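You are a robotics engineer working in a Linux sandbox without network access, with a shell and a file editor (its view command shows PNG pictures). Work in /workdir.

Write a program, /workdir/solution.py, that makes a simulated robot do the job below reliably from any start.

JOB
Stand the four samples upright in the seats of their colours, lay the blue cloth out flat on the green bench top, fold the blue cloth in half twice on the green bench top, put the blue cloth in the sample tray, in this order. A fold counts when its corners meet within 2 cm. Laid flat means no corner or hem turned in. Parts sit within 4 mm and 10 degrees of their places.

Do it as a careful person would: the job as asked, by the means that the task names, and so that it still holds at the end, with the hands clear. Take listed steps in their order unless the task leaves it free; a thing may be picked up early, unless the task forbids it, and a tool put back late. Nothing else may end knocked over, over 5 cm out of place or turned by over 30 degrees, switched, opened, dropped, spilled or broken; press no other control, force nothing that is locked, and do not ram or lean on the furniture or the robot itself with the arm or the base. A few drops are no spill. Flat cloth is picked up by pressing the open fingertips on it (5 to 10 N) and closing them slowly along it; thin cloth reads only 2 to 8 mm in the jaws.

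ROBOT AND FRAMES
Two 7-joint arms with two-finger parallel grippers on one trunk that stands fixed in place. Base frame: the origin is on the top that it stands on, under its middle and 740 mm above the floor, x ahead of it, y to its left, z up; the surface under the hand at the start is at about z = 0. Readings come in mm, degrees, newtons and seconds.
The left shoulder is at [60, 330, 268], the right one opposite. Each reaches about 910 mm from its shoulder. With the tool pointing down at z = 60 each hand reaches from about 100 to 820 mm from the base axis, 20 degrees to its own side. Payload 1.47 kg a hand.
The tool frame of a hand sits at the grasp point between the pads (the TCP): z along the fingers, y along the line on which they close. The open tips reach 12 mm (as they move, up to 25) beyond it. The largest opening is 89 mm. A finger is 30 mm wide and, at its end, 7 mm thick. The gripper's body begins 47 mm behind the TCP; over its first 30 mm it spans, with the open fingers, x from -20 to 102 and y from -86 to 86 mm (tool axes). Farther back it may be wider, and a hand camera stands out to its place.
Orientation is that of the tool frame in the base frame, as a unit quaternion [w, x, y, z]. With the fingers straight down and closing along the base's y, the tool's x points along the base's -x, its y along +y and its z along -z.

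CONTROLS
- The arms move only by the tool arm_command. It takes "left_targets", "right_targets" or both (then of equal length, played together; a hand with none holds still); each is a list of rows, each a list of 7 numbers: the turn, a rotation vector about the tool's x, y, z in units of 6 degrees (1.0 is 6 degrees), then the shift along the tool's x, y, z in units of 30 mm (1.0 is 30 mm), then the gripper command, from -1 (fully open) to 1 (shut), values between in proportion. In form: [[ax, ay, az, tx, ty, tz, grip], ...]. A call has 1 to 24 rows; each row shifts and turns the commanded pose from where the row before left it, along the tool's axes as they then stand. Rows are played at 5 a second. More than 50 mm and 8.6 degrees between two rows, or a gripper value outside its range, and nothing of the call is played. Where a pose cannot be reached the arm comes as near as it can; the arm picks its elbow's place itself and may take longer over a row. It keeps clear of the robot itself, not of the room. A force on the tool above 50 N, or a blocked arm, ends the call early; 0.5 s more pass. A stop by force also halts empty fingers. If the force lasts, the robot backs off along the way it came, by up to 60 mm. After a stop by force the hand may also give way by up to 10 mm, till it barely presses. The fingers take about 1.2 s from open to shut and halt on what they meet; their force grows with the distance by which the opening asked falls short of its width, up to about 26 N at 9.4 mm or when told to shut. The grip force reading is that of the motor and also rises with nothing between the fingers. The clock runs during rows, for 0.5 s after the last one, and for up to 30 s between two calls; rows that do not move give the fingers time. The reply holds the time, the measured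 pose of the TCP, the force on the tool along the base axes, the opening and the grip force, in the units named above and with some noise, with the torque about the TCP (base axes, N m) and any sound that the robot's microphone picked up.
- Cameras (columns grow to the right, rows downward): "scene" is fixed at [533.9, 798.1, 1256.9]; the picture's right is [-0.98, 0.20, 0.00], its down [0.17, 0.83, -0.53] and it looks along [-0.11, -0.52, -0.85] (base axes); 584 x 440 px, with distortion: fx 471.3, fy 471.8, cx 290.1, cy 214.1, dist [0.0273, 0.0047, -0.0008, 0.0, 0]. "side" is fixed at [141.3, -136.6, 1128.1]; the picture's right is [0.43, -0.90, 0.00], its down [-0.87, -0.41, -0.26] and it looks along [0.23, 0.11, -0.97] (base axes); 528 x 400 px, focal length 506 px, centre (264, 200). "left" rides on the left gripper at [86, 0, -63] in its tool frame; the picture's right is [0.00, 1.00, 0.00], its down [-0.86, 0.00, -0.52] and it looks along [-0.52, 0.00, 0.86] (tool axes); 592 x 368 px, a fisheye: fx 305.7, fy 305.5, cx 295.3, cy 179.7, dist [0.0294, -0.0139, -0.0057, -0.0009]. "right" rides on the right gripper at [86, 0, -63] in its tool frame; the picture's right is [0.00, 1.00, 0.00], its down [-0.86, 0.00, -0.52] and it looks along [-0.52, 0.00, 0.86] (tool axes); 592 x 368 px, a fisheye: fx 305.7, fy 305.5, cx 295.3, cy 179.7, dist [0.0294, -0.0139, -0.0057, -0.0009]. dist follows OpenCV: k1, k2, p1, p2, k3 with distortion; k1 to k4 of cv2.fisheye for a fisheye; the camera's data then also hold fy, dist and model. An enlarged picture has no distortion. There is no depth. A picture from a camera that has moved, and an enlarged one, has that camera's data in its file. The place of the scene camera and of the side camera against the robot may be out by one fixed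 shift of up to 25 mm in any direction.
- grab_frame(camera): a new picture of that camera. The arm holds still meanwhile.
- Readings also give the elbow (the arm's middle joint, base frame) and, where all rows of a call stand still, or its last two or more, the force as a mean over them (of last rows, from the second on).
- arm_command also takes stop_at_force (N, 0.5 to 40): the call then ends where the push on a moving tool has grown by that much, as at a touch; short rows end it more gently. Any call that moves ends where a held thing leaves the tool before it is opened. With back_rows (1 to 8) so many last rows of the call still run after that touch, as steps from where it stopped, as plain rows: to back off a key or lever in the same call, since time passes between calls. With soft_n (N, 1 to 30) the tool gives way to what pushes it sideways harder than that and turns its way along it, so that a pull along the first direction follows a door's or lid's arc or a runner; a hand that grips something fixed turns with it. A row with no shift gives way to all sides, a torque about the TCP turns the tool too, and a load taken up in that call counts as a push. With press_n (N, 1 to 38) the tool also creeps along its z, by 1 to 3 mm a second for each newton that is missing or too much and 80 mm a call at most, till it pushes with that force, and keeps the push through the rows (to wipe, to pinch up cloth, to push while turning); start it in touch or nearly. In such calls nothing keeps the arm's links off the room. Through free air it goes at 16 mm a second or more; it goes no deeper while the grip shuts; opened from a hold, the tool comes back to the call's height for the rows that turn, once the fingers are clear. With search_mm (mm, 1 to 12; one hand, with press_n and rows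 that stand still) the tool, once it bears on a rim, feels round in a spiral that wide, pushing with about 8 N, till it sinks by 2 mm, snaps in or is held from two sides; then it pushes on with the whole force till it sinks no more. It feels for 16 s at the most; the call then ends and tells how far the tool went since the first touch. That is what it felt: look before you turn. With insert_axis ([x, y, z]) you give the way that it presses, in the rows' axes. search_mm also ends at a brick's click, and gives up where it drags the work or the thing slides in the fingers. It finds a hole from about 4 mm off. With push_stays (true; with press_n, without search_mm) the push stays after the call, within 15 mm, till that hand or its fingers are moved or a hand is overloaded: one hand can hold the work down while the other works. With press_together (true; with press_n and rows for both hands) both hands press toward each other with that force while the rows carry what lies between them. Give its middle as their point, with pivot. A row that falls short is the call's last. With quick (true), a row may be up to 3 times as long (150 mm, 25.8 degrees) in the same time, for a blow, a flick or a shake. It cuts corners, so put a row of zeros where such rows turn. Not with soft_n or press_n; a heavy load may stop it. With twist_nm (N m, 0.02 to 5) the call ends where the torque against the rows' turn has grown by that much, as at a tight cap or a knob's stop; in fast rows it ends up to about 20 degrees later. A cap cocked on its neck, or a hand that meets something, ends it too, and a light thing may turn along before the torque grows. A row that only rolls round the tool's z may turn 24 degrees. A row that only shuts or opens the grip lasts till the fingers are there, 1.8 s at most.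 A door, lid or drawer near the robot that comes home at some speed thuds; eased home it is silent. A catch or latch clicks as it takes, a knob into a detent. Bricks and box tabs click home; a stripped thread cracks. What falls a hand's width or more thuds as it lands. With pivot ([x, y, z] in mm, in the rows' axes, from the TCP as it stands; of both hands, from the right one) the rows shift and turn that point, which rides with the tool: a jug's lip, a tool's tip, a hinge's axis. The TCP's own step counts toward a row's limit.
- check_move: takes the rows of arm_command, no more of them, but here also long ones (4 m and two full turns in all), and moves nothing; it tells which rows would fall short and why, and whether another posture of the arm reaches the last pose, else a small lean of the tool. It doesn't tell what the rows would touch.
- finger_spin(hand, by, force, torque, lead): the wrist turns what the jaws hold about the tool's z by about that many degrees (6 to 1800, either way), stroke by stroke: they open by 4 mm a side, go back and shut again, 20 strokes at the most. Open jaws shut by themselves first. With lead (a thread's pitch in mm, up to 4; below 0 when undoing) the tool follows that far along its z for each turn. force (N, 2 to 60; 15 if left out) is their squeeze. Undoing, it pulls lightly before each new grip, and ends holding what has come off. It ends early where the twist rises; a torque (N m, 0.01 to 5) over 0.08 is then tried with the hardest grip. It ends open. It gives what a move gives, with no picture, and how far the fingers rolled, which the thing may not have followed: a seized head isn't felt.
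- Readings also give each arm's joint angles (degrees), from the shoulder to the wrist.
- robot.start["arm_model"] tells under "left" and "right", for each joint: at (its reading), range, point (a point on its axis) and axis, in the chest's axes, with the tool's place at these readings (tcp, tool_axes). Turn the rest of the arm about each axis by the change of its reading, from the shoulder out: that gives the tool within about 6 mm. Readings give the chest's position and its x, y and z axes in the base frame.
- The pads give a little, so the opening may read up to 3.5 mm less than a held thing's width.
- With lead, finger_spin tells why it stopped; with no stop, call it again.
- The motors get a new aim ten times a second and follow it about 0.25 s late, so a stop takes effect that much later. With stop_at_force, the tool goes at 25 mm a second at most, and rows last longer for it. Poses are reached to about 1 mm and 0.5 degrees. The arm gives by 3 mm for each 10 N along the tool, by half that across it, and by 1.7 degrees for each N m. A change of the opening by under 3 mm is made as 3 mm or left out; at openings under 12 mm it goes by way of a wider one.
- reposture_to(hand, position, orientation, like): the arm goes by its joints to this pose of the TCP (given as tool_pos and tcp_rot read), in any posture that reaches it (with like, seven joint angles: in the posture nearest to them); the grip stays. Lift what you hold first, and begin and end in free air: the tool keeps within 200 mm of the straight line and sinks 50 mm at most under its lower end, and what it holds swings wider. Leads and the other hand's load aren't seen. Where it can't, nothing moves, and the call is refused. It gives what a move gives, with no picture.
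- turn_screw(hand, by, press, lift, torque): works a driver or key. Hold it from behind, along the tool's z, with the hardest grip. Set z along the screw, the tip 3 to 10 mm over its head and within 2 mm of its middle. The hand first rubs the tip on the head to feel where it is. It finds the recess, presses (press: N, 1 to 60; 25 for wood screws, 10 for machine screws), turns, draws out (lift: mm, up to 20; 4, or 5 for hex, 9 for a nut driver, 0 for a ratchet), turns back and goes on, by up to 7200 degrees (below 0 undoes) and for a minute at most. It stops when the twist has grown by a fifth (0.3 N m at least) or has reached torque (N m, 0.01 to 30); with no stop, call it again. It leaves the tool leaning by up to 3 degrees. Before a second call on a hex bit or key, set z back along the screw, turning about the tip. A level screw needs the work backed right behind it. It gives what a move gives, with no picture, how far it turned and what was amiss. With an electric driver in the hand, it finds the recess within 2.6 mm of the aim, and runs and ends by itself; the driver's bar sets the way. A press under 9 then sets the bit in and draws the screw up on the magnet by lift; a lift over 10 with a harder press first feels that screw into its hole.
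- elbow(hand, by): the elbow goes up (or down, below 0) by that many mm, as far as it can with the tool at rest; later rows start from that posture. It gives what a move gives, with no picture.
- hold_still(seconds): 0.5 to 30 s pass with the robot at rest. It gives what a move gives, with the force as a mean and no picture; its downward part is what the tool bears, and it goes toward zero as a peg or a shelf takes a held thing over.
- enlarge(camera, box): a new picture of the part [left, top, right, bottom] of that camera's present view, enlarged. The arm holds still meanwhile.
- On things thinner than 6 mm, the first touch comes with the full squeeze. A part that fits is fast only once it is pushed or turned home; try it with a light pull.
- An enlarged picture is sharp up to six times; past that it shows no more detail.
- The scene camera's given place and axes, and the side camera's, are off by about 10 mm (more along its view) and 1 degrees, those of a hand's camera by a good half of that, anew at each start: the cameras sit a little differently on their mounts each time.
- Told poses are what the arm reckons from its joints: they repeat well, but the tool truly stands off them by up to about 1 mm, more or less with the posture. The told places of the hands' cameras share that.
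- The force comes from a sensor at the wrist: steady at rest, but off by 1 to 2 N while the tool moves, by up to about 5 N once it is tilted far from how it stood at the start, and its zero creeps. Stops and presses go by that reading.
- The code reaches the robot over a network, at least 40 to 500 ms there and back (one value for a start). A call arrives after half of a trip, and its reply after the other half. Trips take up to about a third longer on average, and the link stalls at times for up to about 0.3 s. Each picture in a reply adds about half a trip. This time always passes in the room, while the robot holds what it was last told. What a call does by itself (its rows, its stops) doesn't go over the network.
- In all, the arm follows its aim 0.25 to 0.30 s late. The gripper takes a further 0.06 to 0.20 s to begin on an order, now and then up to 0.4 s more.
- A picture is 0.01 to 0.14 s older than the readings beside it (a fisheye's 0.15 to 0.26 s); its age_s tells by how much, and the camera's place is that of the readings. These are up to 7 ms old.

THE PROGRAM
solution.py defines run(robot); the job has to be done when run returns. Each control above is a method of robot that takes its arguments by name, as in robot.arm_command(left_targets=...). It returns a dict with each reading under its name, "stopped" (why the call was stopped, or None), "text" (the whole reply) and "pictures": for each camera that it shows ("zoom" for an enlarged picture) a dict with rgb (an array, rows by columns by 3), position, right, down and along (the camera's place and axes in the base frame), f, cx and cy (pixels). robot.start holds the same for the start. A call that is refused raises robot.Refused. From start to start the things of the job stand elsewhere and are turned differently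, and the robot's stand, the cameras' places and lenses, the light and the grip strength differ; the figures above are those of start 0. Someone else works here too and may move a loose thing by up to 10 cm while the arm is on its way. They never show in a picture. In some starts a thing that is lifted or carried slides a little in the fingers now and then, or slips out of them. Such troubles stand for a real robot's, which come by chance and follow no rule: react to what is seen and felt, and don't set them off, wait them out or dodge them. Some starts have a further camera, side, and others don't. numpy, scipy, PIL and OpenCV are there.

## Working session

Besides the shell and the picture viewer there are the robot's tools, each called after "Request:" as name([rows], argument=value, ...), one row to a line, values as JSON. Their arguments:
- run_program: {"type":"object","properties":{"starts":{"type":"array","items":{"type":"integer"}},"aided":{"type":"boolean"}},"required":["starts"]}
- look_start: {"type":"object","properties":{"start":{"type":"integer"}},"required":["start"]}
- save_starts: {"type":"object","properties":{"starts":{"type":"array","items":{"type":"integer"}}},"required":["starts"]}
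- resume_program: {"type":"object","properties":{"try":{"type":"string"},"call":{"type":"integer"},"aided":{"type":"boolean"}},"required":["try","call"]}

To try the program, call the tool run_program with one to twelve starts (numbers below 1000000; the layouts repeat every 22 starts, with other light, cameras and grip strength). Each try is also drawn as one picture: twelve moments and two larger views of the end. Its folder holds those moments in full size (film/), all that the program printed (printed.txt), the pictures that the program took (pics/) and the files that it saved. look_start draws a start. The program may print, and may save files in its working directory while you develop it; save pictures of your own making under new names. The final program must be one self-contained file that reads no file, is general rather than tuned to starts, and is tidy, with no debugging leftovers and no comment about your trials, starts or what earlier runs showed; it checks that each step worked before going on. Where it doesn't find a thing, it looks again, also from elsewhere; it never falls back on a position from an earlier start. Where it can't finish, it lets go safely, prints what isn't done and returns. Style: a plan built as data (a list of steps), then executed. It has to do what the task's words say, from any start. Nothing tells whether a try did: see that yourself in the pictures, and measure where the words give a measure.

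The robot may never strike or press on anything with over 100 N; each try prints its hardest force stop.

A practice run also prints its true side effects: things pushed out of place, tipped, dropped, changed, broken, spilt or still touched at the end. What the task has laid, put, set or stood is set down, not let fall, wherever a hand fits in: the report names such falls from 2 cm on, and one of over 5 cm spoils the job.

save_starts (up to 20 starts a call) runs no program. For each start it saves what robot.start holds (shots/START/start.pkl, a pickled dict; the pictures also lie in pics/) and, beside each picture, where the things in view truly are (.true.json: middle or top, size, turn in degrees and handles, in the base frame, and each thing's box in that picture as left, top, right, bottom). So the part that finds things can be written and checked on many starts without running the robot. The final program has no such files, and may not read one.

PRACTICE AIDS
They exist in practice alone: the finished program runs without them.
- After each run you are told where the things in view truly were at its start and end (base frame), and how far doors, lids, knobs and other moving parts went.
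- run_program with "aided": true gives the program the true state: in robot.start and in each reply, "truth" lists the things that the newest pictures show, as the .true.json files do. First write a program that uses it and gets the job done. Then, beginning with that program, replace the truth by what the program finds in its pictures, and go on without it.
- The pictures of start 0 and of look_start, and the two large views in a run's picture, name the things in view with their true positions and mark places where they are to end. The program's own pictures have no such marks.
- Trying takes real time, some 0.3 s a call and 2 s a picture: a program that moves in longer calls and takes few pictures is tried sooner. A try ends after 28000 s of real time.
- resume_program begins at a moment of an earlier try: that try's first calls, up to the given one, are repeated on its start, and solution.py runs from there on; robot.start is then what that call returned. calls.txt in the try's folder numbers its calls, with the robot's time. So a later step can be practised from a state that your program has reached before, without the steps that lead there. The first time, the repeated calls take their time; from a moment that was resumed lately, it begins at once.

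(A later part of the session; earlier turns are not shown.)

View /workdir/v/sc0.png

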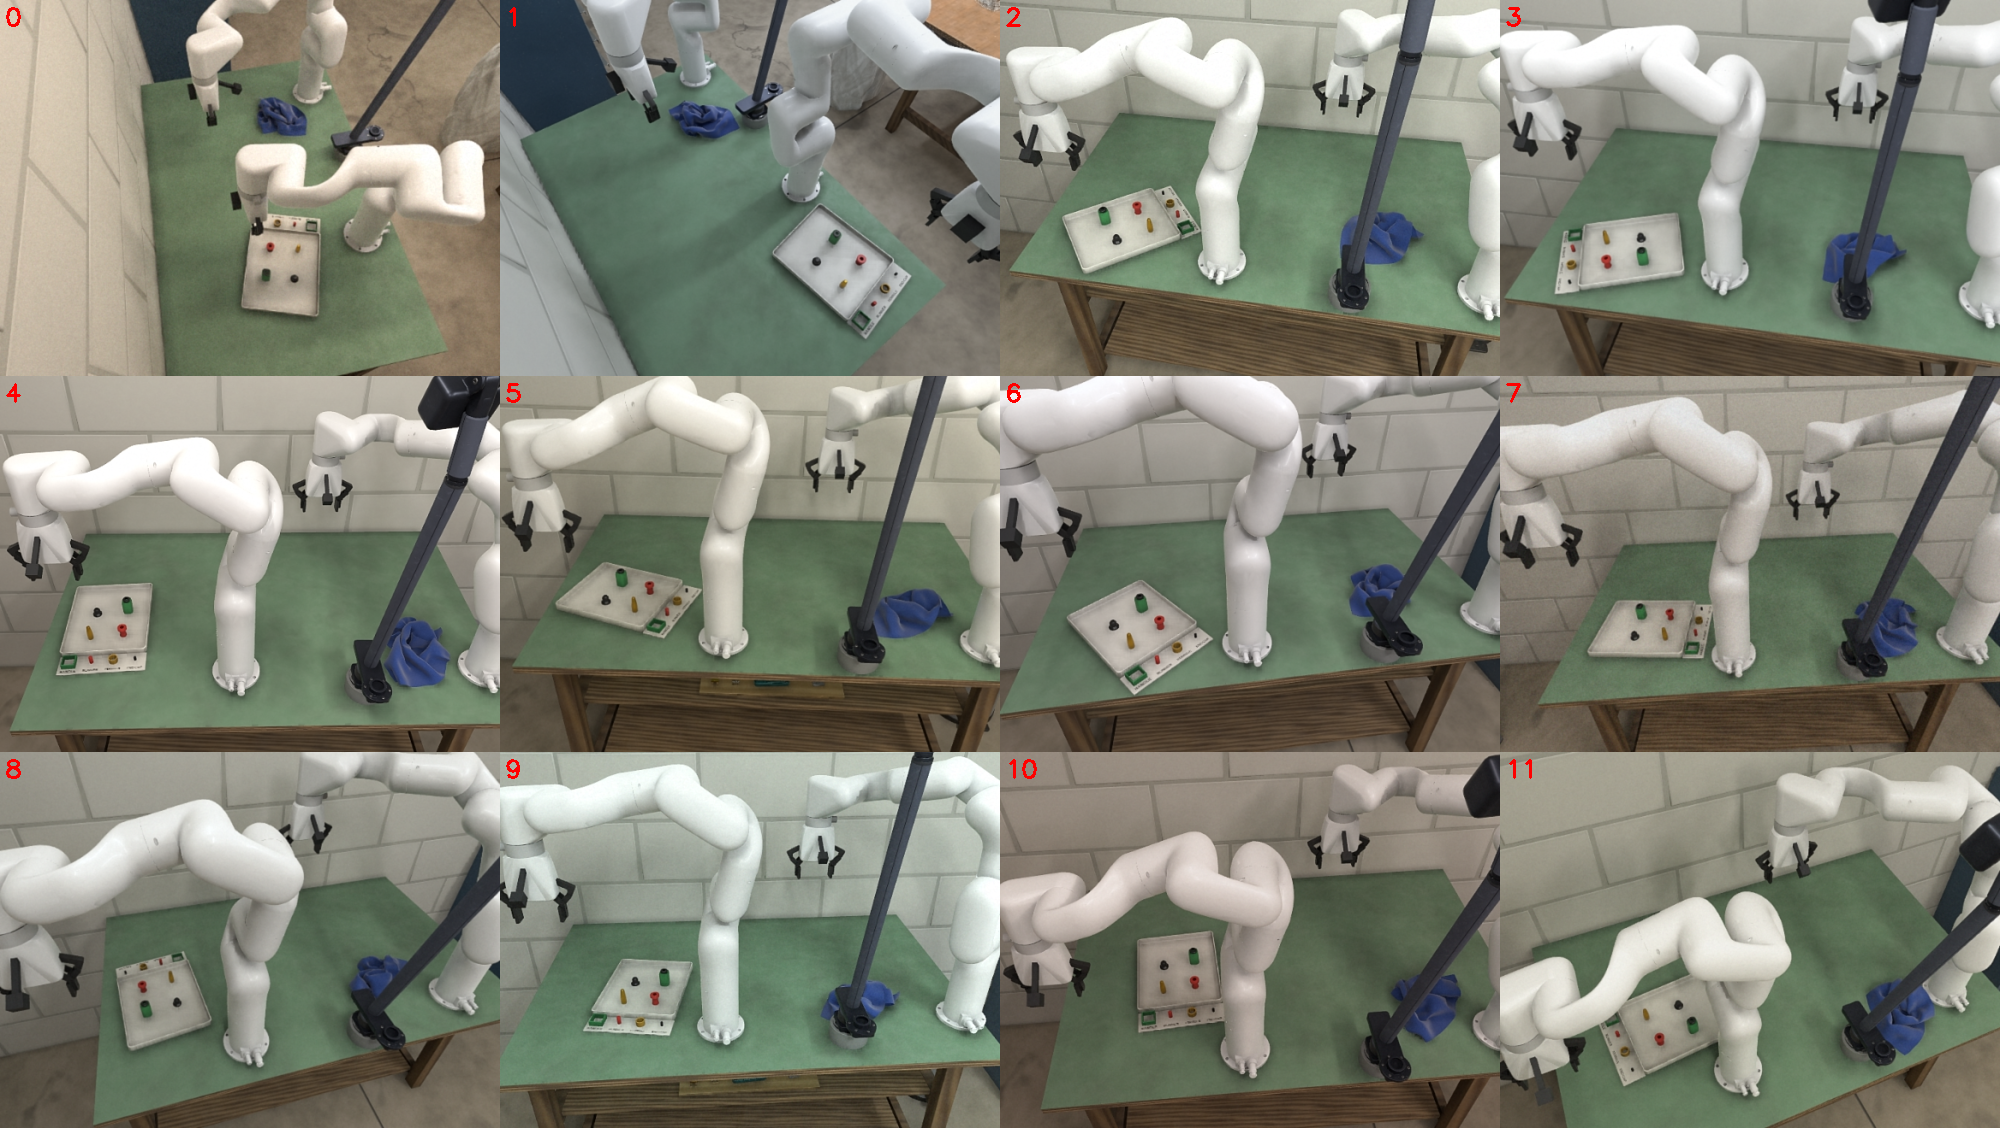

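View /workdir/v/sc1.png

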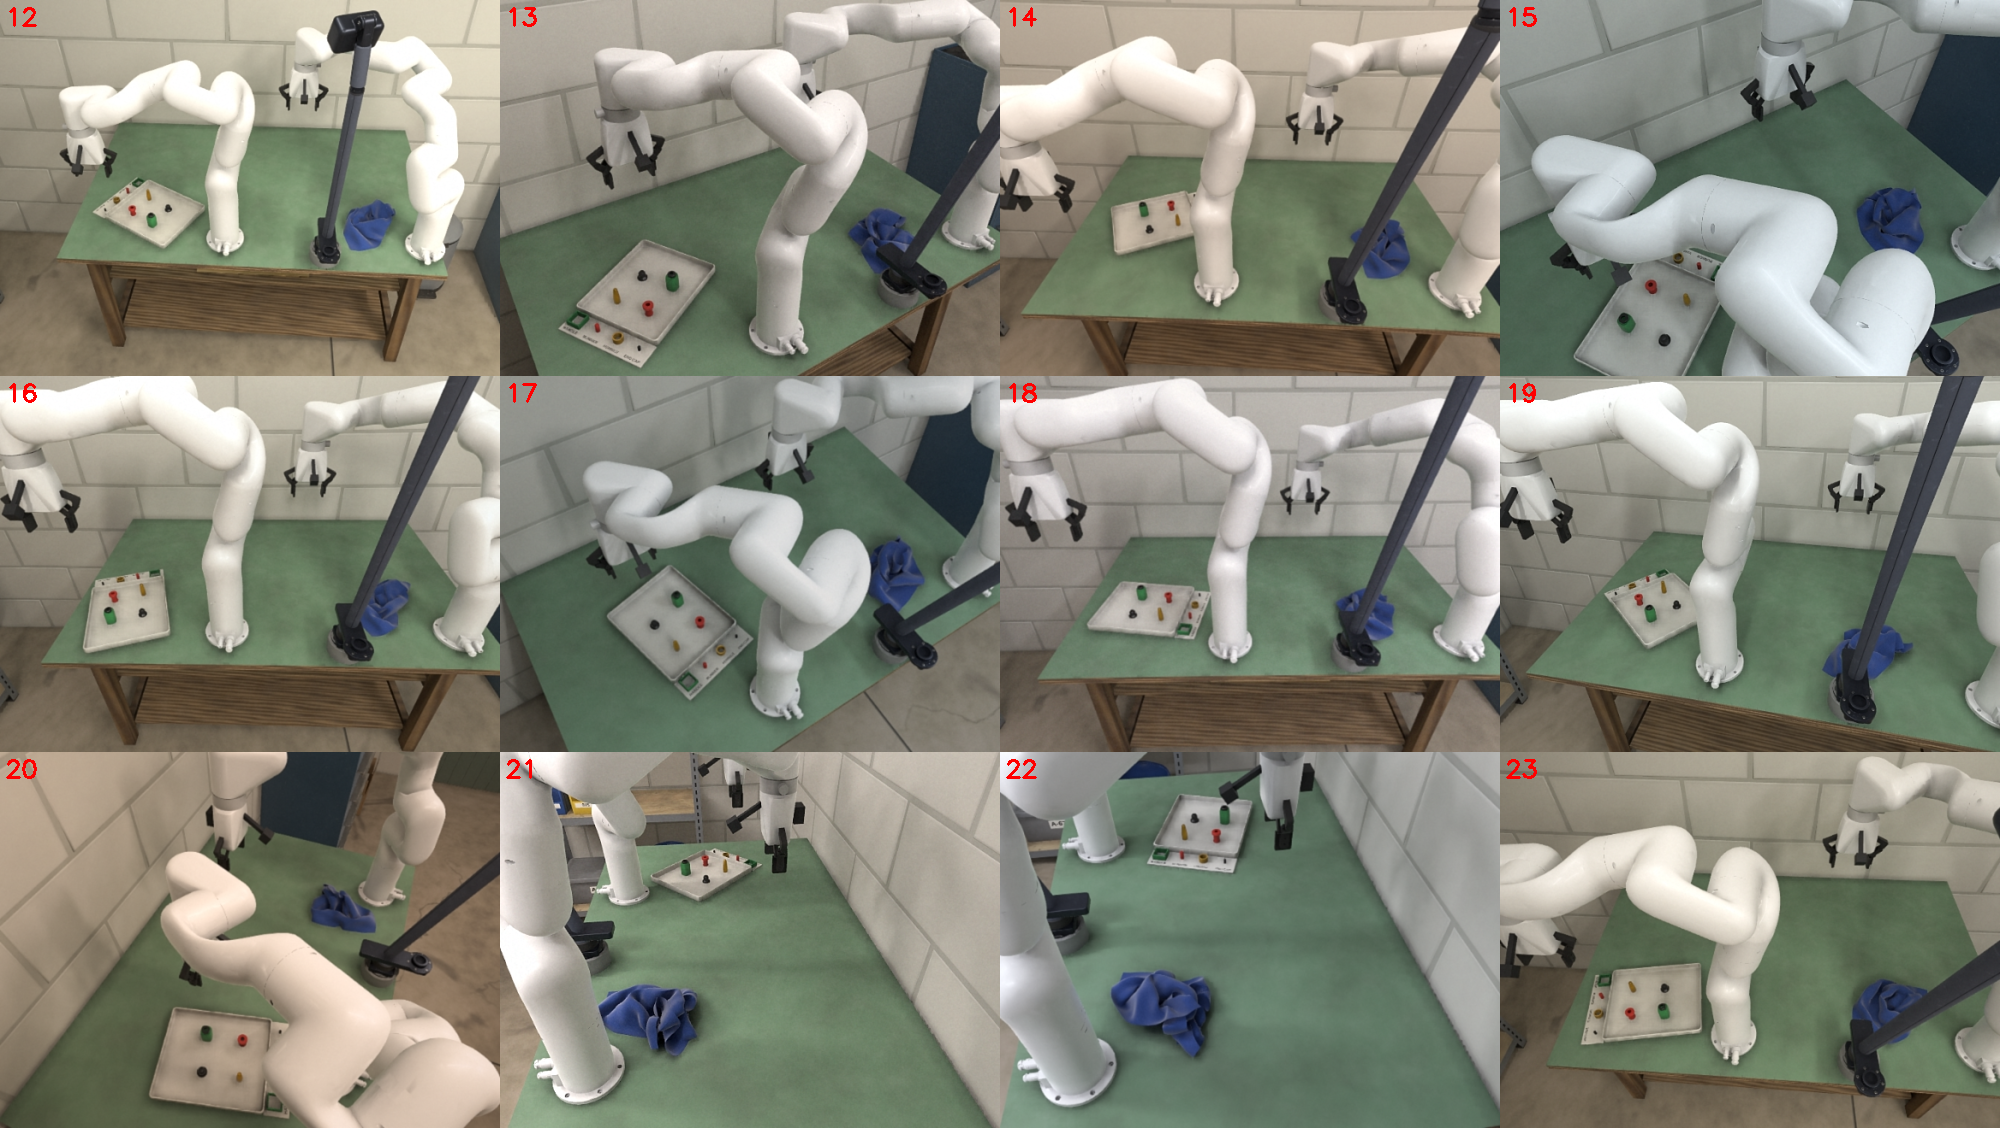

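```bash
cd /workdir; python3 - <<'E'
import pickle,json,glob,cv2,numpy as np
ims=[]
for i in range(0,16):
    s=pickle.load(open(f'shots/{i}/start.pkl','rb'))
    im=cv2.resize(s['pictures']['side']['rgb'][:,:,::-1],(440,333),interpolation=cv2.INTER_AREA)
    cv2.putText(im,str(i),(5,25),0,0.8,(0,0,255),2)
    ims.append(im)
cv2.imwrite(f'v/sd.png',np.vstack([np.hstack(ims[r*4:r*4+4]) for r in range(4)]))
for i in range(0,40,2):
    s=pickle.load(open(f'shots/{i}/start.pkl','rb'))
    p=s['pictures']['side'];q=s['pictures']['left']
    print(i,p['position'],p['along'],p['f'],'|',q['f'],q['cx'],q['cy'],q['dist'],s['left_joint angles'])
E
```

```text
0 [ 141.3 -136.6 1128.1] [ 0.2347  0.1114 -0.9657] 506.0 | 305.7 295.3 179.7 [ 0.0294 -0.0139 -0.0057 -0.0009] [53.3, -30.1, -42.2, 128.7, -20.4, 75.4, -159.4]
2 [ 511.7   52.1 1190.3] [-0.2105  0.0747 -0.9747] 404.5 | 305.7 295.3 179.7 [ 0.0294 -0.0139 -0.0057 -0.0009] [-87.7, -14.8, -1.0, 124.1, -0.3, 70.8, 91.3]
4 [ 469.7  387.4 1558.8] [-0.0974 -0.1027 -0.9899] 508.1 | 305.7 295.3 179.7 [ 0.0294 -0.0139 -0.0057 -0.0009] [-86.9, -15.1, -1.7, 113.5, -0.5, 81.7, 91.6]
6 [ 511.4  391.3 1538.1] [-0.1107 -0.1271 -0.9857] 525.5 | 305.7 295.3 179.7 [ 0.0294 -0.0139 -0.0057 -0.0009] [-86.9, -15.3, -1.7, 118.6, -0.4, 76.7, 91.6]
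8 [ 583.3  751.7 1015.8] [-0.2984 -0.4419 -0.846 ] 376.5 | 305.7 295.3 179.7 [ 0.0294 -0.0139 -0.0057 -0.0009] [-86.6, -15.3, -1.8, 117.8, -0.5, 77.5, 91.6]
10 [ 554.2  270.2 1539.9] [-0.115  -0.1002 -0.9883] 549.5 | 305.7 295.3 179.7 [ 0.0294 -0.0139 -0.0057 -0.0009] [-89.2, -14.9, 0.3, 123.8, 0.1, 71.1, 91.1]
12 [ 507.8  514.6 1119.2] [-0.2113 -0.2525 -0.9442] 387.3 | 305.7 295.3 179.7 [ 0.0294 -0.0139 -0.0057 -0.0009] [-87.8, -14.7, -0.9, 125.3, -0.2, 69.4, 91.4]
14 [ 263.3  401.2 1541.5] [ 0.0587 -0.1923 -0.9796] 417.7 | 305.7 295.3 179.7 [ 0.0294 -0.0139 -0.0057 -0.0009] [-87.9, -14.5, -0.8, 126.3, -0.2, 68.1, 91.4]
16 [ 560.8  466.8 1533.6] [-0.1857 -0.165  -0.9686] 488.6 | 305.7 295.3 179.7 [ 0.0294 -0.0139 -0.0057 -0.0009] [-86.9, -15.0, -1.6, 112.5, -0.4, 82.5, 91.6]
18 [-448.6 1119.7  868.8] [ 0.5714 -0.5773 -0.5833] 549.5 | 305.7 295.3 179.7 [ 0.0294 -0.0139 -0.0057 -0.0009] [-86.4, -15.0, -2.0, 112.5, -0.5, 82.5, 91.7]
20 [  85.9 -131.1 1120.6] [ 0.2512  0.1152 -0.961 ] 446.4 | 305.7 295.3 179.7 [ 0.0294 -0.0139 -0.0057 -0.0009] [63.2, -42.5, -45.6, 134.6, -29.4, 79.6, -148.0]
22 [ 150.6 -116.  1133.5] [ 0.185  0.073 -0.98 ] 492.2 | 305.7 295.3 179.7 [ 0.0294 -0.0139 -0.0057 -0.0009] [46.3, -33.9, -24.9, 124.1, -13.6, 87.3, -154.1]
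24 [ 495.6  265.8 1204.7] [-0.195  -0.099  -0.9758] 345.2 | 305.7 295.3 179.7 [ 0.0294 -0.0139 -0.0057 -0.0009] [-87.3, -14.6, -1.4, 125.7, -0.4, 68.8, 91.5]
26 [ 411.   137.6 1221. ] [-0.1058  0.0213 -0.9942] 381.5 | 305.7 295.3 179.7 [ 0.0294 -0.0139 -0.0057 -0.0009] [-86.6, -15.1, -1.9, 118.3, -0.6, 76.9, 91.7]
28 [ 550.5  474.4 1146.2] [-0.2317 -0.1921 -0.9536] 364.0 | 305.7 295.3 179.7 [ 0.0294 -0.0139 -0.0057 -0.0009] [-87.3, -15.2, -1.3, 120.6, -0.3, 74.7, 91.5]
30 [  91.6 -174.8 1203.9] [ 0.2488  0.1926 -0.9492] 431.8 | 305.7 295.3 179.7 [ 0.0294 -0.0139 -0.0057 -0.0009] [-86.8, -15.2, -1.8, 115.2, -0.5, 80.0, 91.6]
32 [ 586.5  204.8 1193.5] [-0.2654 -0.0248 -0.9638] 356.1 | 305.7 295.3 179.7 [ 0.0294 -0.0139 -0.0057 -0.0009] [-86.6, -15.0, -1.9, 112.5, -0.5, 82.6, 91.6]
34 [ 449.2  472.9 1509.9] [-0.0858 -0.1994 -0.9761] 433.9 | 305.7 295.3 179.7 [ 0.0294 -0.0139 -0.0057 -0.0009] [-86.8, -15.2, -1.7, 114.5, -0.4, 80.6, 91.6]
36 [ 454.2  565.6 1127. ] [-0.0789 -0.3373 -0.9381] 298.8 | 305.7 295.3 179.7 [ 0.0294 -0.0139 -0.0057 -0.0009] [-85.9, -14.9, -2.6, 124.0, -0.7, 70.9, 91.8]
38 [ 591.4  333.6 1548.7] [-0.176  -0.1017 -0.9791] 472.2 | 305.7 295.3 179.7 [ 0.0294 -0.0139 -0.0057 -0.0009] [-86.9, -14.4, -1.8, 126.6, -0.5, 67.8, 91.6]
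```

View /workdir/v/sd.png

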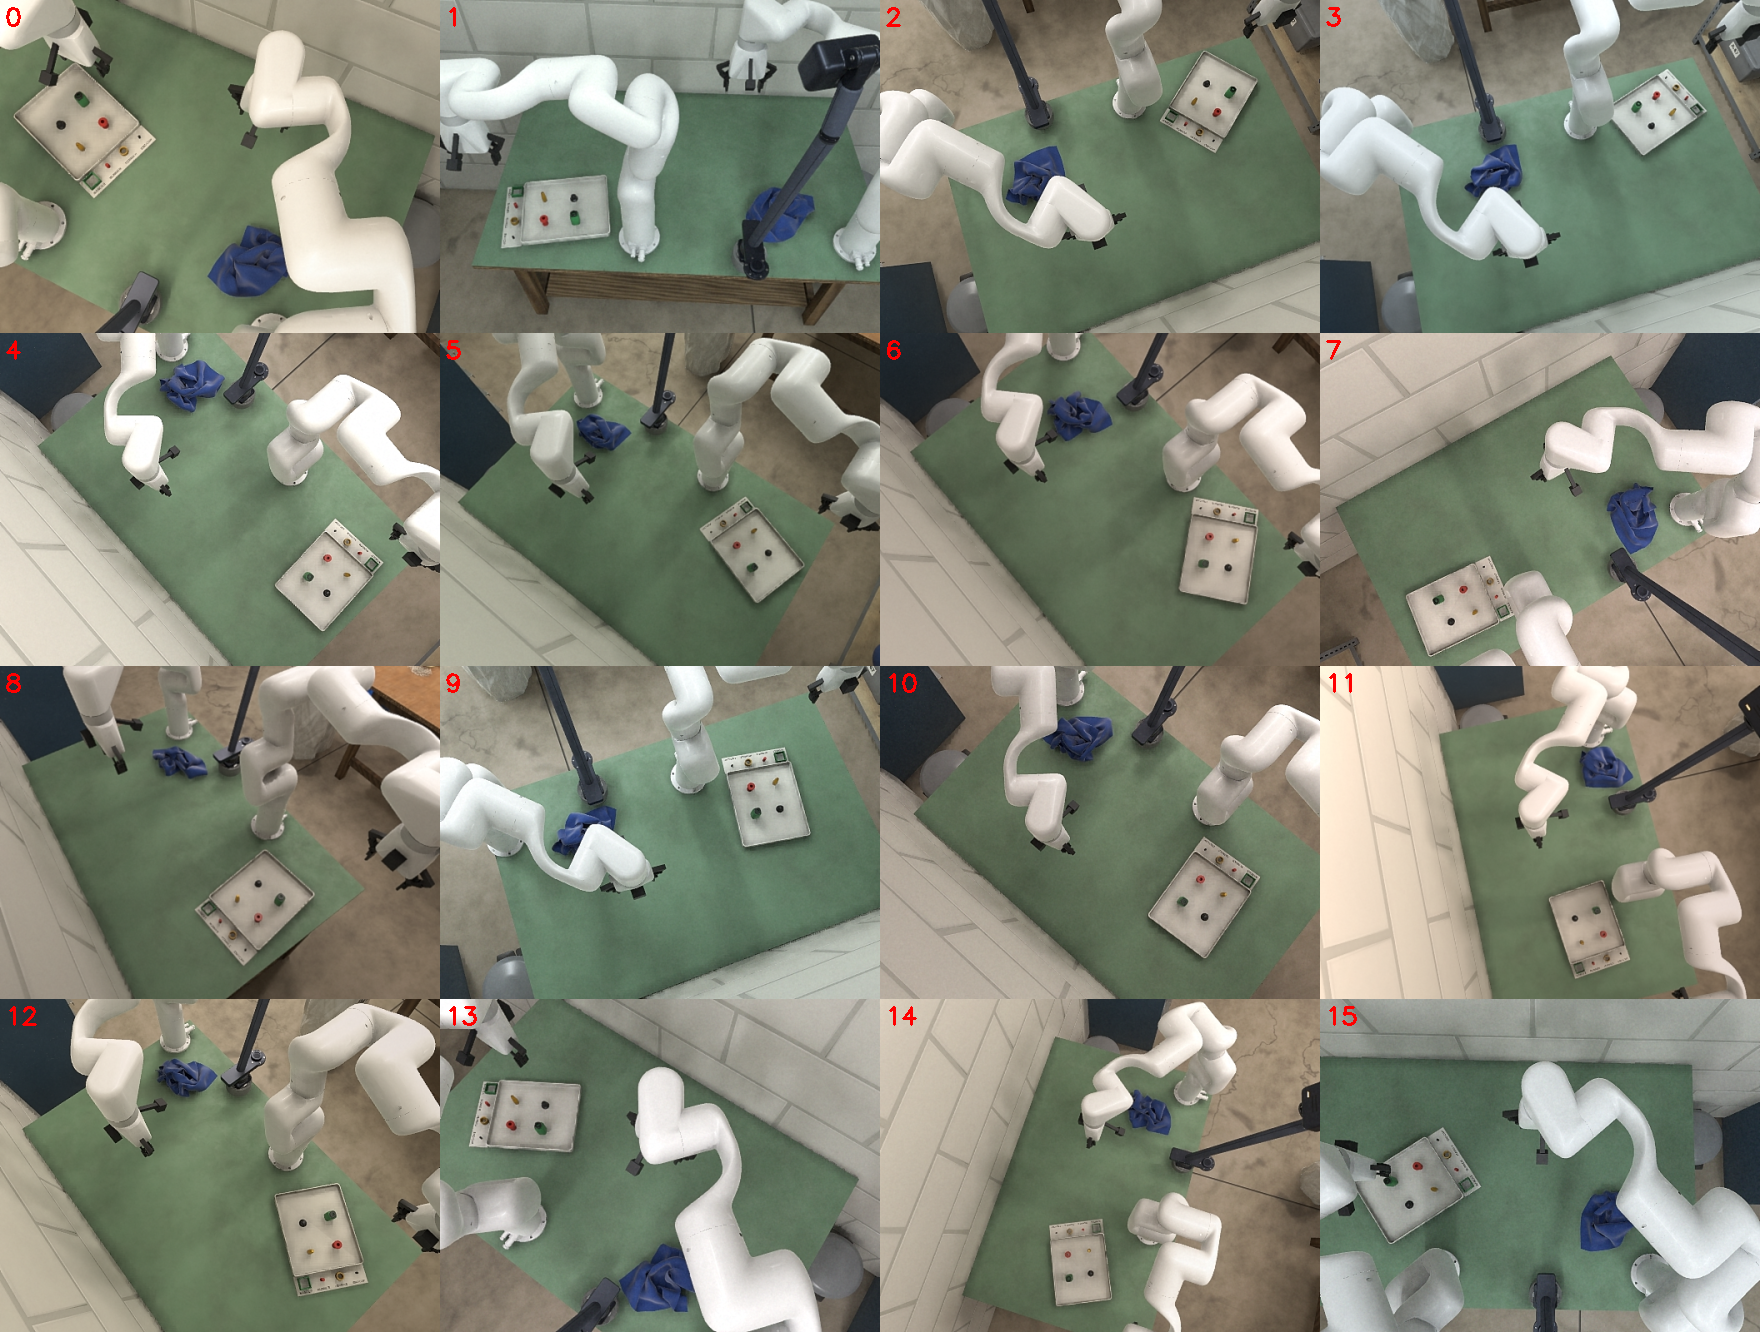

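```bash
cd /workdir; cat > dev/lib0.py <<'E'
import numpy as np, cv2, pickle, time, os
from scipy.spatial.transform import Rotation as Rot, Slerp

def q2R(q): return Rot.from_quat([q[1],q[2],q[3],q[0]]).as_matrix()
def R2q(R):
    q=Rot.from_matrix(R).as_quat(); return [float(q[3]),float(q[0]),float(q[1]),float(q[2])]
DOWN=np.diag([-1.,1.,-1.])
def Rz(a): return Rot.from_euler('z',a,degrees=True).as_matrix()
def Ry(a): return Rot.from_euler('y',a,degrees=True).as_matrix()
def Rx(a): return Rot.from_euler('x',a,degrees=True).as_matrix()
def ori(yaw,pitch=0,roll=0):
    # pitch>0: fingers point back (camera looks more straight down)
    return Rz(yaw)@Ry(pitch)@Rx(roll)@DOWN
class Bot:
    def __init__(s,robot):
        s.r=robot; s.last=robot.start; s.grip={'left':-1.,'right':-1.}; s.n=0
        for h in s.grip:
            if robot.start[h+'_opening']<80: s.grip[h]=1.
    def pose(s,h): return np.array(s.last[h+'_tool_pos'],float), q2R(s.last[h+'_tcp_rot'])
    def call(s,name,**k):
        t=time.time()
        r=getattr(s.r,name)(**k)
        if 'left_tool_pos' in r: s.last=r
        s.dt=time.time()-t
        return r
    def rows(s,h,way,step=40,ang=8,n=None):
        p,R=s.pose(h); out=[]
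        for w in way:
            P,Q=w[0],w[1]; g=w[2] if len(w)>2 else s.grip[h]
            s.grip[h]=g
            P=np.array(P,float) if P is not None else p; Q=R if Q is None else Q
            rv=Rot.from_matrix(R.T@Q).as_rotvec()
            k=max(1,int(np.ceil(max(np.linalg.norm(P-p)/step,np.degrees(np.linalg.norm(rv))/ang))))
            if n: k=n
            d=(P-p)/k; dR=Rot.from_rotvec(rv/k).as_matrix()
            for i in range(k):
                out.append([*map(float,np.degrees(rv)/k/6),*map(float,R.T@d/30),float(g)]); R=R@dR
            p=P
        return out
    def go(s,h,*way,step=40,ang=8,**k):
        rows=s.rows(h,way,step,ang)
        for i in range(0,len(rows),24):
            r=s.call('arm_command',**{h+'_targets':rows[i:i+24]},**k)
            if r['stopped']: print('stopped',r['stopped']); break
        return r
    def both(s,wl,wr,step=40,ang=8,**k):
        L=[];Rr=[]
        n=max(len(s.rows('left',[wl],step,ang)),len(s.rows('right',[wr],step,ang)))
        L=s.rows('left',[wl],n=n);Rr=s.rows('right',[wr],n=n)
        for i in range(0,n,24):
            r=s.call('arm_command',left_targets=L[i:i+24],right_targets=Rr[i:i+24],**k)
            if r['stopped']: print('stopped',r['stopped']); break
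        return r
    def snap(s,cam,tag,box=None):
        r=s.call('grab_frame',camera=cam) if box is None else s.call('enlarge',camera=cam,box=box)
        pic=r['pictures'][cam if box is None else 'zoom']
        pickle.dump({'pic':pic,'state':{k:v for k,v in s.last.items() if k!='pictures'},'truth':r.get('truth')},open(f'{tag}.pkl','wb'))
        return pic
    def truth(s,name,key='centre'):
        for t in s.last.get('truth',[]):
            if t['name']==name and key in t: return t
E
cat > dev/e1.py <<'E'
def run(robot):
    b=Bot(robot); print(os.getcwd(), [a for a in dir(robot) if a[0]!='_'])
    print(robot.start['truth'])
    tr=b.truth('sample tray'); c=np.array(tr['centre']); cl=np.array(b.truth('blue cloth')['centre'])
    yaw=tr['yaw']; 
    r=b.go('left',(c+[0,0,230],ori(0,31)))
    print(b.dt,r['text'], r.keys(), r['pictures'].keys())
    b.snap('left','a'); print(b.dt, b.last['text'])
    s=c+Rz(yaw)@[0,-135,0]
    r=b.go('left',(s+[0,0,110],ori(0,15)))
    p=b.snap('left','b')
    p=b.snap('left','b2',[150,20,450,220]); print({k:v for k,v in p.items() if k!='rgb'},p['rgb'].shape)
    s=c+Rz(yaw)@[0,20,0]
    r=b.go('left',(s+[0,0,110],ori(0,-15)))
    p=b.snap('left','c')
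    r=b.go('left',(s+[-30,0,70],ori(0,-35)))
    p=b.snap('left','d')
    p=b.snap('left','d2',[100,20,500,260])
    r=b.go('left',(c+[0,0,230],ori(0,0)))
    r=b.go('right',(cl+[90,0,200],ori(0,31)))
    print(r['text'])
    p=b.snap('right','e')
    p=b.snap('scene','f',[280,90,380,180]); print({k:v for k,v in p.items() if k!='rgb'},p['rgb'].shape, b.dt)
    print(robot.check_move(right_targets=[[0,0,30,0,0,0,-1]])['text'])
    print(robot.check_move(right_targets=[[0,0,-30,0,0,0,-1]]))
E
cat dev/lib0.py dev/e1.py > solution.py
```

```text
(no output)
```

Request:
run_program(starts=[0], aided=true)

```text
start 0: the program ran to its end; ended at 10 s after 16 calls; force stops 0; side effects: none; picture: runs/004_start0/film.png
truly, at the start (base frame, mm): green handle middle [409.0, 406.0, 30.0], turned -18.0 degrees; red runner middle [374.0, 317.0, 20.0], turned -18.0 degrees; brass ferrule middle [287.0, 341.0, 27.0], turned -18.0 degrees; black end cap middle [322.0, 429.0, 16.0], turned -18.0 degrees; blue cloth middle [226.0, -231.0, 23.0], its own corners [[221.0, -230.0, 1.0], [271.0, -331.0, 24.0], [280.0, -272.0, 63.0], [128.0, -118.0, 2.0]], 22% lying open; green bench top top [345.0, 95.0, 0.0], turned -90.0 degrees; sample tray top [352.0, 393.0, 4.0], turned -18.0 degrees; sample tray middle [343.0, 365.0, 14.0], turned -18.0 degrees
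truly, at the end (base frame, mm): green handle middle [409.0, 406.0, 30.0], turned -18.0 degrees; red runner middle [374.0, 317.0, 20.0], turned -18.0 degrees; brass ferrule middle [287.0, 341.0, 27.0], turned -18.0 degrees; black end cap middle [322.0, 429.0, 16.0], turned -18.0 degrees; blue cloth middle [226.0, -231.0, 23.0], its own corners [[221.0, -230.0, 1.0], [271.0, -331.0, 24.0], [280.0, -272.0, 63.0], [128.0, -118.0, 2.0]], 22% lying open; green bench top top [345.0, 95.0, 0.0], turned -90.0 degrees; sample tray top [352.0, 393.0, 4.0], turned -18.0 degrees; sample tray middle [343.0, 365.0, 14.0], turned -18.0 degrees
: [-0.01, 0.02, -0.01]
left_opening: 88.8
left_grasp_force: 0.0
left_joint angles: [37.9, -47.9, -34.6, 146.1, -25.8, 77.7, -160.8]
left_elbow: [-69.9, 469.1, 497.0]
right_tool_pos: [315.6, -231.1, 223.4]
right_tcp_rot: [-0.266, 0.0, 0.964, 0.002]
right_wrist_force: [1.1, -0.1, -0.6]
right_ft_torque: [0.01, 0.19, 0.0]
right_opening: 88.8
right_grasp_force: 0.1
right_joint angles: [8.8, -12.2, 5.2, 130.1, 8.2, 92.2, -168.4]
right_elbow: [48.9, -327.0, 565.0]
right joints allow a turn about the tool's z of: [350.0, -10.0]
chest position: [-0.0, -0.1, 268.0]
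chest axes: [[1.0, 0.0, 0.0], [0.0, 1.0, 0.0], [0.0, 0.0, 1.0]]
{'position': array([ 533.9,  798.1, 1256.9]), 'right': array([-0.979 ,  0.2039,  0.    ]), 'down': array([ 0.1731,  0.8313, -0.5281]), 'along': array([-0.1077, -0.517 , -0.8492]), 'f': 2327.5, 'cx': 95.2, 'cy': 610.7, 'age_s': 0.103} (443, 584, 3) 0.6218006610870361
every row is in reach
{'stopped': None, 'text': 'right hand would fall short: row 1 (row 1: joint 2, 7 at its end (1 is at the shoulder); short by 2.0 mm and 80.0 degrees; another posture of the arm reaches the last pose)', 'right hand would fall short': 'row 1 (row 1: joint 2, 7 at its end (1 is at the shoulder); short by 2.0 mm and 80.0 degrees; another posture of the arm reaches the last pose)', 'truth': [{'name': 'green handle', 'centre': [409.0, 406.0, 30.0], 'size': [28.0, 28.0, 52.0], 'yaw': -18.0, 'tilt': 0, 'foot_top_z': [4.0, 56.0]}, {'name': 'red runner', 'centre': [374.0, 317.0, 20.0], 'size': [26.0, 26.0, 32.0], 'yaw': -18.0, 'tilt': 0, 'foot_top_z': [4.0, 36.0]}, {'name': 'brass ferrule', 'centre': [287.0, 341.0, 27.0], 'size': [16.0, 16.0, 46.0], 'yaw': -18.0, 'tilt': 0, 'foot_top_z': [4.0, 50.0]}, {'name': 'black end cap', 'centre': [322.0, 429.0, 16.0], 'size': [26.0, 26.0, 23.0], 'yaw': -18.0, 'tilt': 0, 'foot_top_z': [4.0, 27.0]}, {'name': 'blue cloth', 'centre': [226.0, -231.0, 23.0], 'corners': [[128.0, -118.0, 2.0], [126.0, -229.0, 28.0], [262.0, -337.0, 14.0], [291.0, -158.0, 5.0]], 'top_z': 68.0, 'own_corners': [[221.0, -230.0, 1.0], [271.0, -331.0, 24.0], [280.0, -272.0, 63.0], [128.0, -118.0, 2.0]], 'lies_open': 0.22}, {'name': 'green bench top', 'top': [345.0, 95.0, 0.0], 'size': [1240.0, 790.0], 'yaw': -90.0}, {'name': 'sample tray', 'top': [352.0, 393.0, 4.0], 'size': [226.0, 266.0], 'yaw': -18.0}, {'name': 'sample tray',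 'centre': [343.0, 365.0, 14.0], 'size': [232.0, 332.0, 27.0], 'yaw': -18.0, 'tilt': 0, 'foot_top_z': [0.0, 27.0]}], 'pictures': {}}
```

```bash
cd /workdir; ls -R runs/004_start0; cut -c1-400 runs/004_start0/printed.txt | head -70; cat runs/004_start0/calls.txt | cut -c1-250
```

```text
runs/004_start0:
a.pkl
b.pkl
b2.pkl
c.pkl
calls.txt
d.pkl
d2.pkl
e.pkl
f.pkl
film
film.png
pics
printed.txt
solution.py

runs/004_start0/film:
00_0s.png
01_0s.png
02_0s.png
03_5s.png
04_5s.png
05_5s.png
06_5s.png
07_5s.png
08_5s.png
09_10s.png
10_10s.png
11_10s.png

runs/004_start0/pics:
000_left.json
000_left.png
000_right.json
000_right.png
000_scene.json
000_scene.png
000_side.json
000_side.png
002_left.json
002_left.png
004_left.json
004_left.png
005_zoom.json
005_zoom.png
008_left.json
008_left.png
010_left.json
010_left.png
011_zoom.json
011_zoom.png
014_right.json
014_right.png
015_zoom.json
015_zoom.png
/workdir/runs/004_start0 ['Refused', 'start']
[{'name': 'green handle', 'centre': [409.0, 406.0, 30.0], 'size': [28.0, 28.0, 52.0], 'yaw': -18.0, 'tilt': 0, 'foot_top_z': [4.0, 56.0]}, {'name': 'red runner', 'centre': [374.0, 317.0, 20.0], 'size': [26.0, 26.0, 32.0], 'yaw': -18.0, 'tilt': 0, 'foot_top_z': [4.0, 36.0]}, {'name': 'brass ferrule', 'centre': [287.0, 341.0, 27.0], 'size': [16.0, 16.0, 46.0], 'yaw': -18.0, 'tilt': 0, 'foot_top_z': 
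1.10491943359375 t: 1.4
left_tool_pos: [343.0, 364.8, 244.3]
left_tcp_rot: [-0.266, 0.0, 0.964, -0.001]
left_wrist_force: [0.3, -0.1, 0.1]
left_ft_torque: [0.0, 0.04, -0.01]
left_opening: 88.8
left_grasp_force: 0.0
left_joint angles: [54.9, -17.8, -54.2, 123.8, -11.2, 98.1, -172.3]
left_elbow: [60.0, 404.0, 555.9]
right_tool_pos: [486.8, -90.1, 258.8]
right_tcp_rot: [0.0, 0.0, 1.0, 0.0]
right_wrist_force: [0.0, 0.0, 0.0]
right_ft_torque: [0.0, -0.01, 0.0]
right_opening: 88.8
right_grasp_force: 0.0
right_joint angles: [15.5, 2.8, 14.2, 108.6, -0.7, 68.7, -150.1]
right_elbow: [120.1, -300.1, 558.1]
left joints allow a turn about the tool's z of: [90.0, -360.0]
chest position: [-0.0, -0.1, 268.0]
chest axes: [[1.0, 0.0, 0.0], [0.0, 1.0, 0.0], [0.0, 0.0, 1.0]] dict_keys(['stopped', 'text', 't', 'left_tool_pos', 'left_tcp_rot', 'left_wrist_force', 'left_ft_torque', 'left_opening', 'left_grasp_force', 'left_joint angles', 'left_elbow', 'right_tool_pos', 'right_tcp_rot', 'right_wrist_force', 'right_ft_torque', 'right_opening', 'right_grasp_force', 'right_joint angles', 'right_elbow', "left joi
1.4891281127929688 t: 1.4
left_tool_pos: [343.0, 364.8, 244.3]
left_tcp_rot: [-0.266, 0.0, 0.964, -0.001]
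left_wrist_force: [0.3, -0.1, 0.1]
left_ft_torque: [0.0, 0.04, -0.01]
left_opening: 88.8
left_grasp_force: 0.0
left_joint angles: [54.9, -17.8, -54.2, 123.8, -11.2, 98.1, -172.3]
left_elbow: [60.0, 404.0, 555.9]
right_tool_pos: [486.8, -90.1, 258.8]
right_tcp_rot: [0.0, 0.0, 1.0, 0.0]
right_wrist_force: [0.0, 0.0, 0.0]
right_ft_torque: [0.0, -0.01, 0.0]
right_opening: 88.8
right_grasp_force: 0.0
right_joint angles: [15.5, 2.8, 14.2, 108.6, -0.7, 68.7, -150.1]
right_elbow: [120.1, -300.1, 558.1]
left joints allow a turn about the tool's z of: [90.0, -360.0]
chest position: [-0.0, -0.1, 268.0]
chest axes: [[1.0, 0.0, 0.0], [0.0, 1.0, 0.0], [0.0, 0.0, 1.0]]
{'position': array([233.8, 236.4, 205.8]), 'right': array([0.0058, 1.    , 0.0059]), 'down': array([ 0.9607, -0.0072,  0.2773]), 'along': array([ 0.2773,  0.0041, -0.9607]), 'f': 503.6, 'cx': 284.6, 'cy': 418.1, 'age_s': 0.187} (592, 592, 3)
t: 9.7
left_tool_pos: [342.6, 363.8, 243.8]
left_tcp_rot: [-0.001, -0.002, 1.0, 0.003]
left_wrist_force: [0.1, 0.0, 0.1]
left_ft_torque: [-0.01, 0.02, -0.01]
left_opening: 88.8
left_grasp_force: 0.0
left_joint angles: [37.9, -47.9, -34.6, 146.1, -25.8, 77.7, -160.8]
left_elbow: [-69.9, 469.1, 497.0]
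right_tool_pos: [315.6, -231.1, 223.4]
right_tcp_rot: [-0.266, 0.0, 0.964, 0.002]
right_wrist_force: [1.1, -0.1, -0.6]
right_ft_torque: [0.01, 0.19, 0.0]
right_opening: 88.8
right_grasp_force: 0.1
right_joint angles: [8.8, -12.2, 5.2, 130.1, 8.2, 92.2, -168.4]
right_elbow: [48.9, -327.0, 565.0]
right joints allow a turn about the tool's z of: [350.0, -10.0]
chest position: [-0.0, -0.1, 268.0]
chest axes: [[1.0, 0.0, 0.0], [0.0, 1.0, 0.0], [0.0, 0.0, 1.0]]
{'position': array([ 533.9,  798.1, 1256.9]), 'right': array([-0.979 ,  0.2039,  0.    ]), 'down': array([ 0.1731,  0.8313, -0.5281]), 'along': array([-0.1077, -0.517 , -0.8492]), 'f': 2327.5, 'cx': 95.2, 'cy': 610.7, 'age_s': 0.103} (443, 584, 3) 0.6218006610870361
every row is in reach
{'stopped': None, 'text': 'right hand would fall short: row 1 (row 1: joint 2, 7 at its end (1 is at the shoulder); short by 2.0 mm and 80.0 degrees; another posture of the arm reaches the last pose)', 'right hand would fall short': 'row 1 (row 1: joint 2, 7 at its end (1 is at the shoulder); short by 2.0 mm and 80.0 degrees; another posture of the arm reaches the last pose)', 'truth': [{'name': '
1 1.4 s arm_command
2 1.5 s grab_frame
3 3.3 s arm_command
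4 3.4 s grab_frame
5 3.5 s enlarge
6 5.1 s arm_command
7 5.2 s grab_frame
8 6.2 s arm_command
9 6.3 s grab_frame
10 6.4 s enlarge
11 7.9 s arm_command
12 9.7 s arm_command
13 9.8 s grab_frame
14 9.9 s enlarge
15 10.0 s check_move
16 10.1 s check_move
```

```bash
cd /workdir; cat > dev/mont.py <<'E'
import sys,cv2,numpy as np,os
def mont(files,out,cols=3,w=592,labels=None):
    ims=[]
    for k,f in enumerate(files):
        im=cv2.imread(f) if isinstance(f,str) else f
        im=cv2.resize(im,(w,int(im.shape[0]*w/im.shape[1])),interpolation=cv2.INTER_AREA if w<im.shape[1] else cv2.INTER_CUBIC)
        lab=labels[k] if labels else (os.path.basename(f)[:-4] if isinstance(f,str) else str(k))
        cv2.putText(im,lab,(4,16),0,0.5,(0,0,255),1)
        ims.append(im)
    rows=[]
    for i in range(0,len(ims),cols):
        r=ims[i:i+cols]; h=max(x.shape[0] for x in r)
        r=[np.pad(x,((0,h-x.shape[0]),(0,0),(0,0))) for x in r]
        r+= [np.zeros((h,w,3),np.uint8)]*(cols-len(r))
        rows.append(np.hstack(r))
    cv2.imwrite(out,np.vstack(rows))
if __name__=='__main__':
    mont(sys.argv[4:],sys.argv[1],int(sys.argv[2]),int(sys.argv[3]))
E
P=runs/004_start0/pics; python3 dev/mont.py v/m.png 3 640 $P/002_left.png $P/004_left.png $P/008_left.png $P/010_left.png $P/014_right.png $P/011_zoom.png $P/005_zoom.png $P/015_zoom.png
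```

```text
(no output)
```

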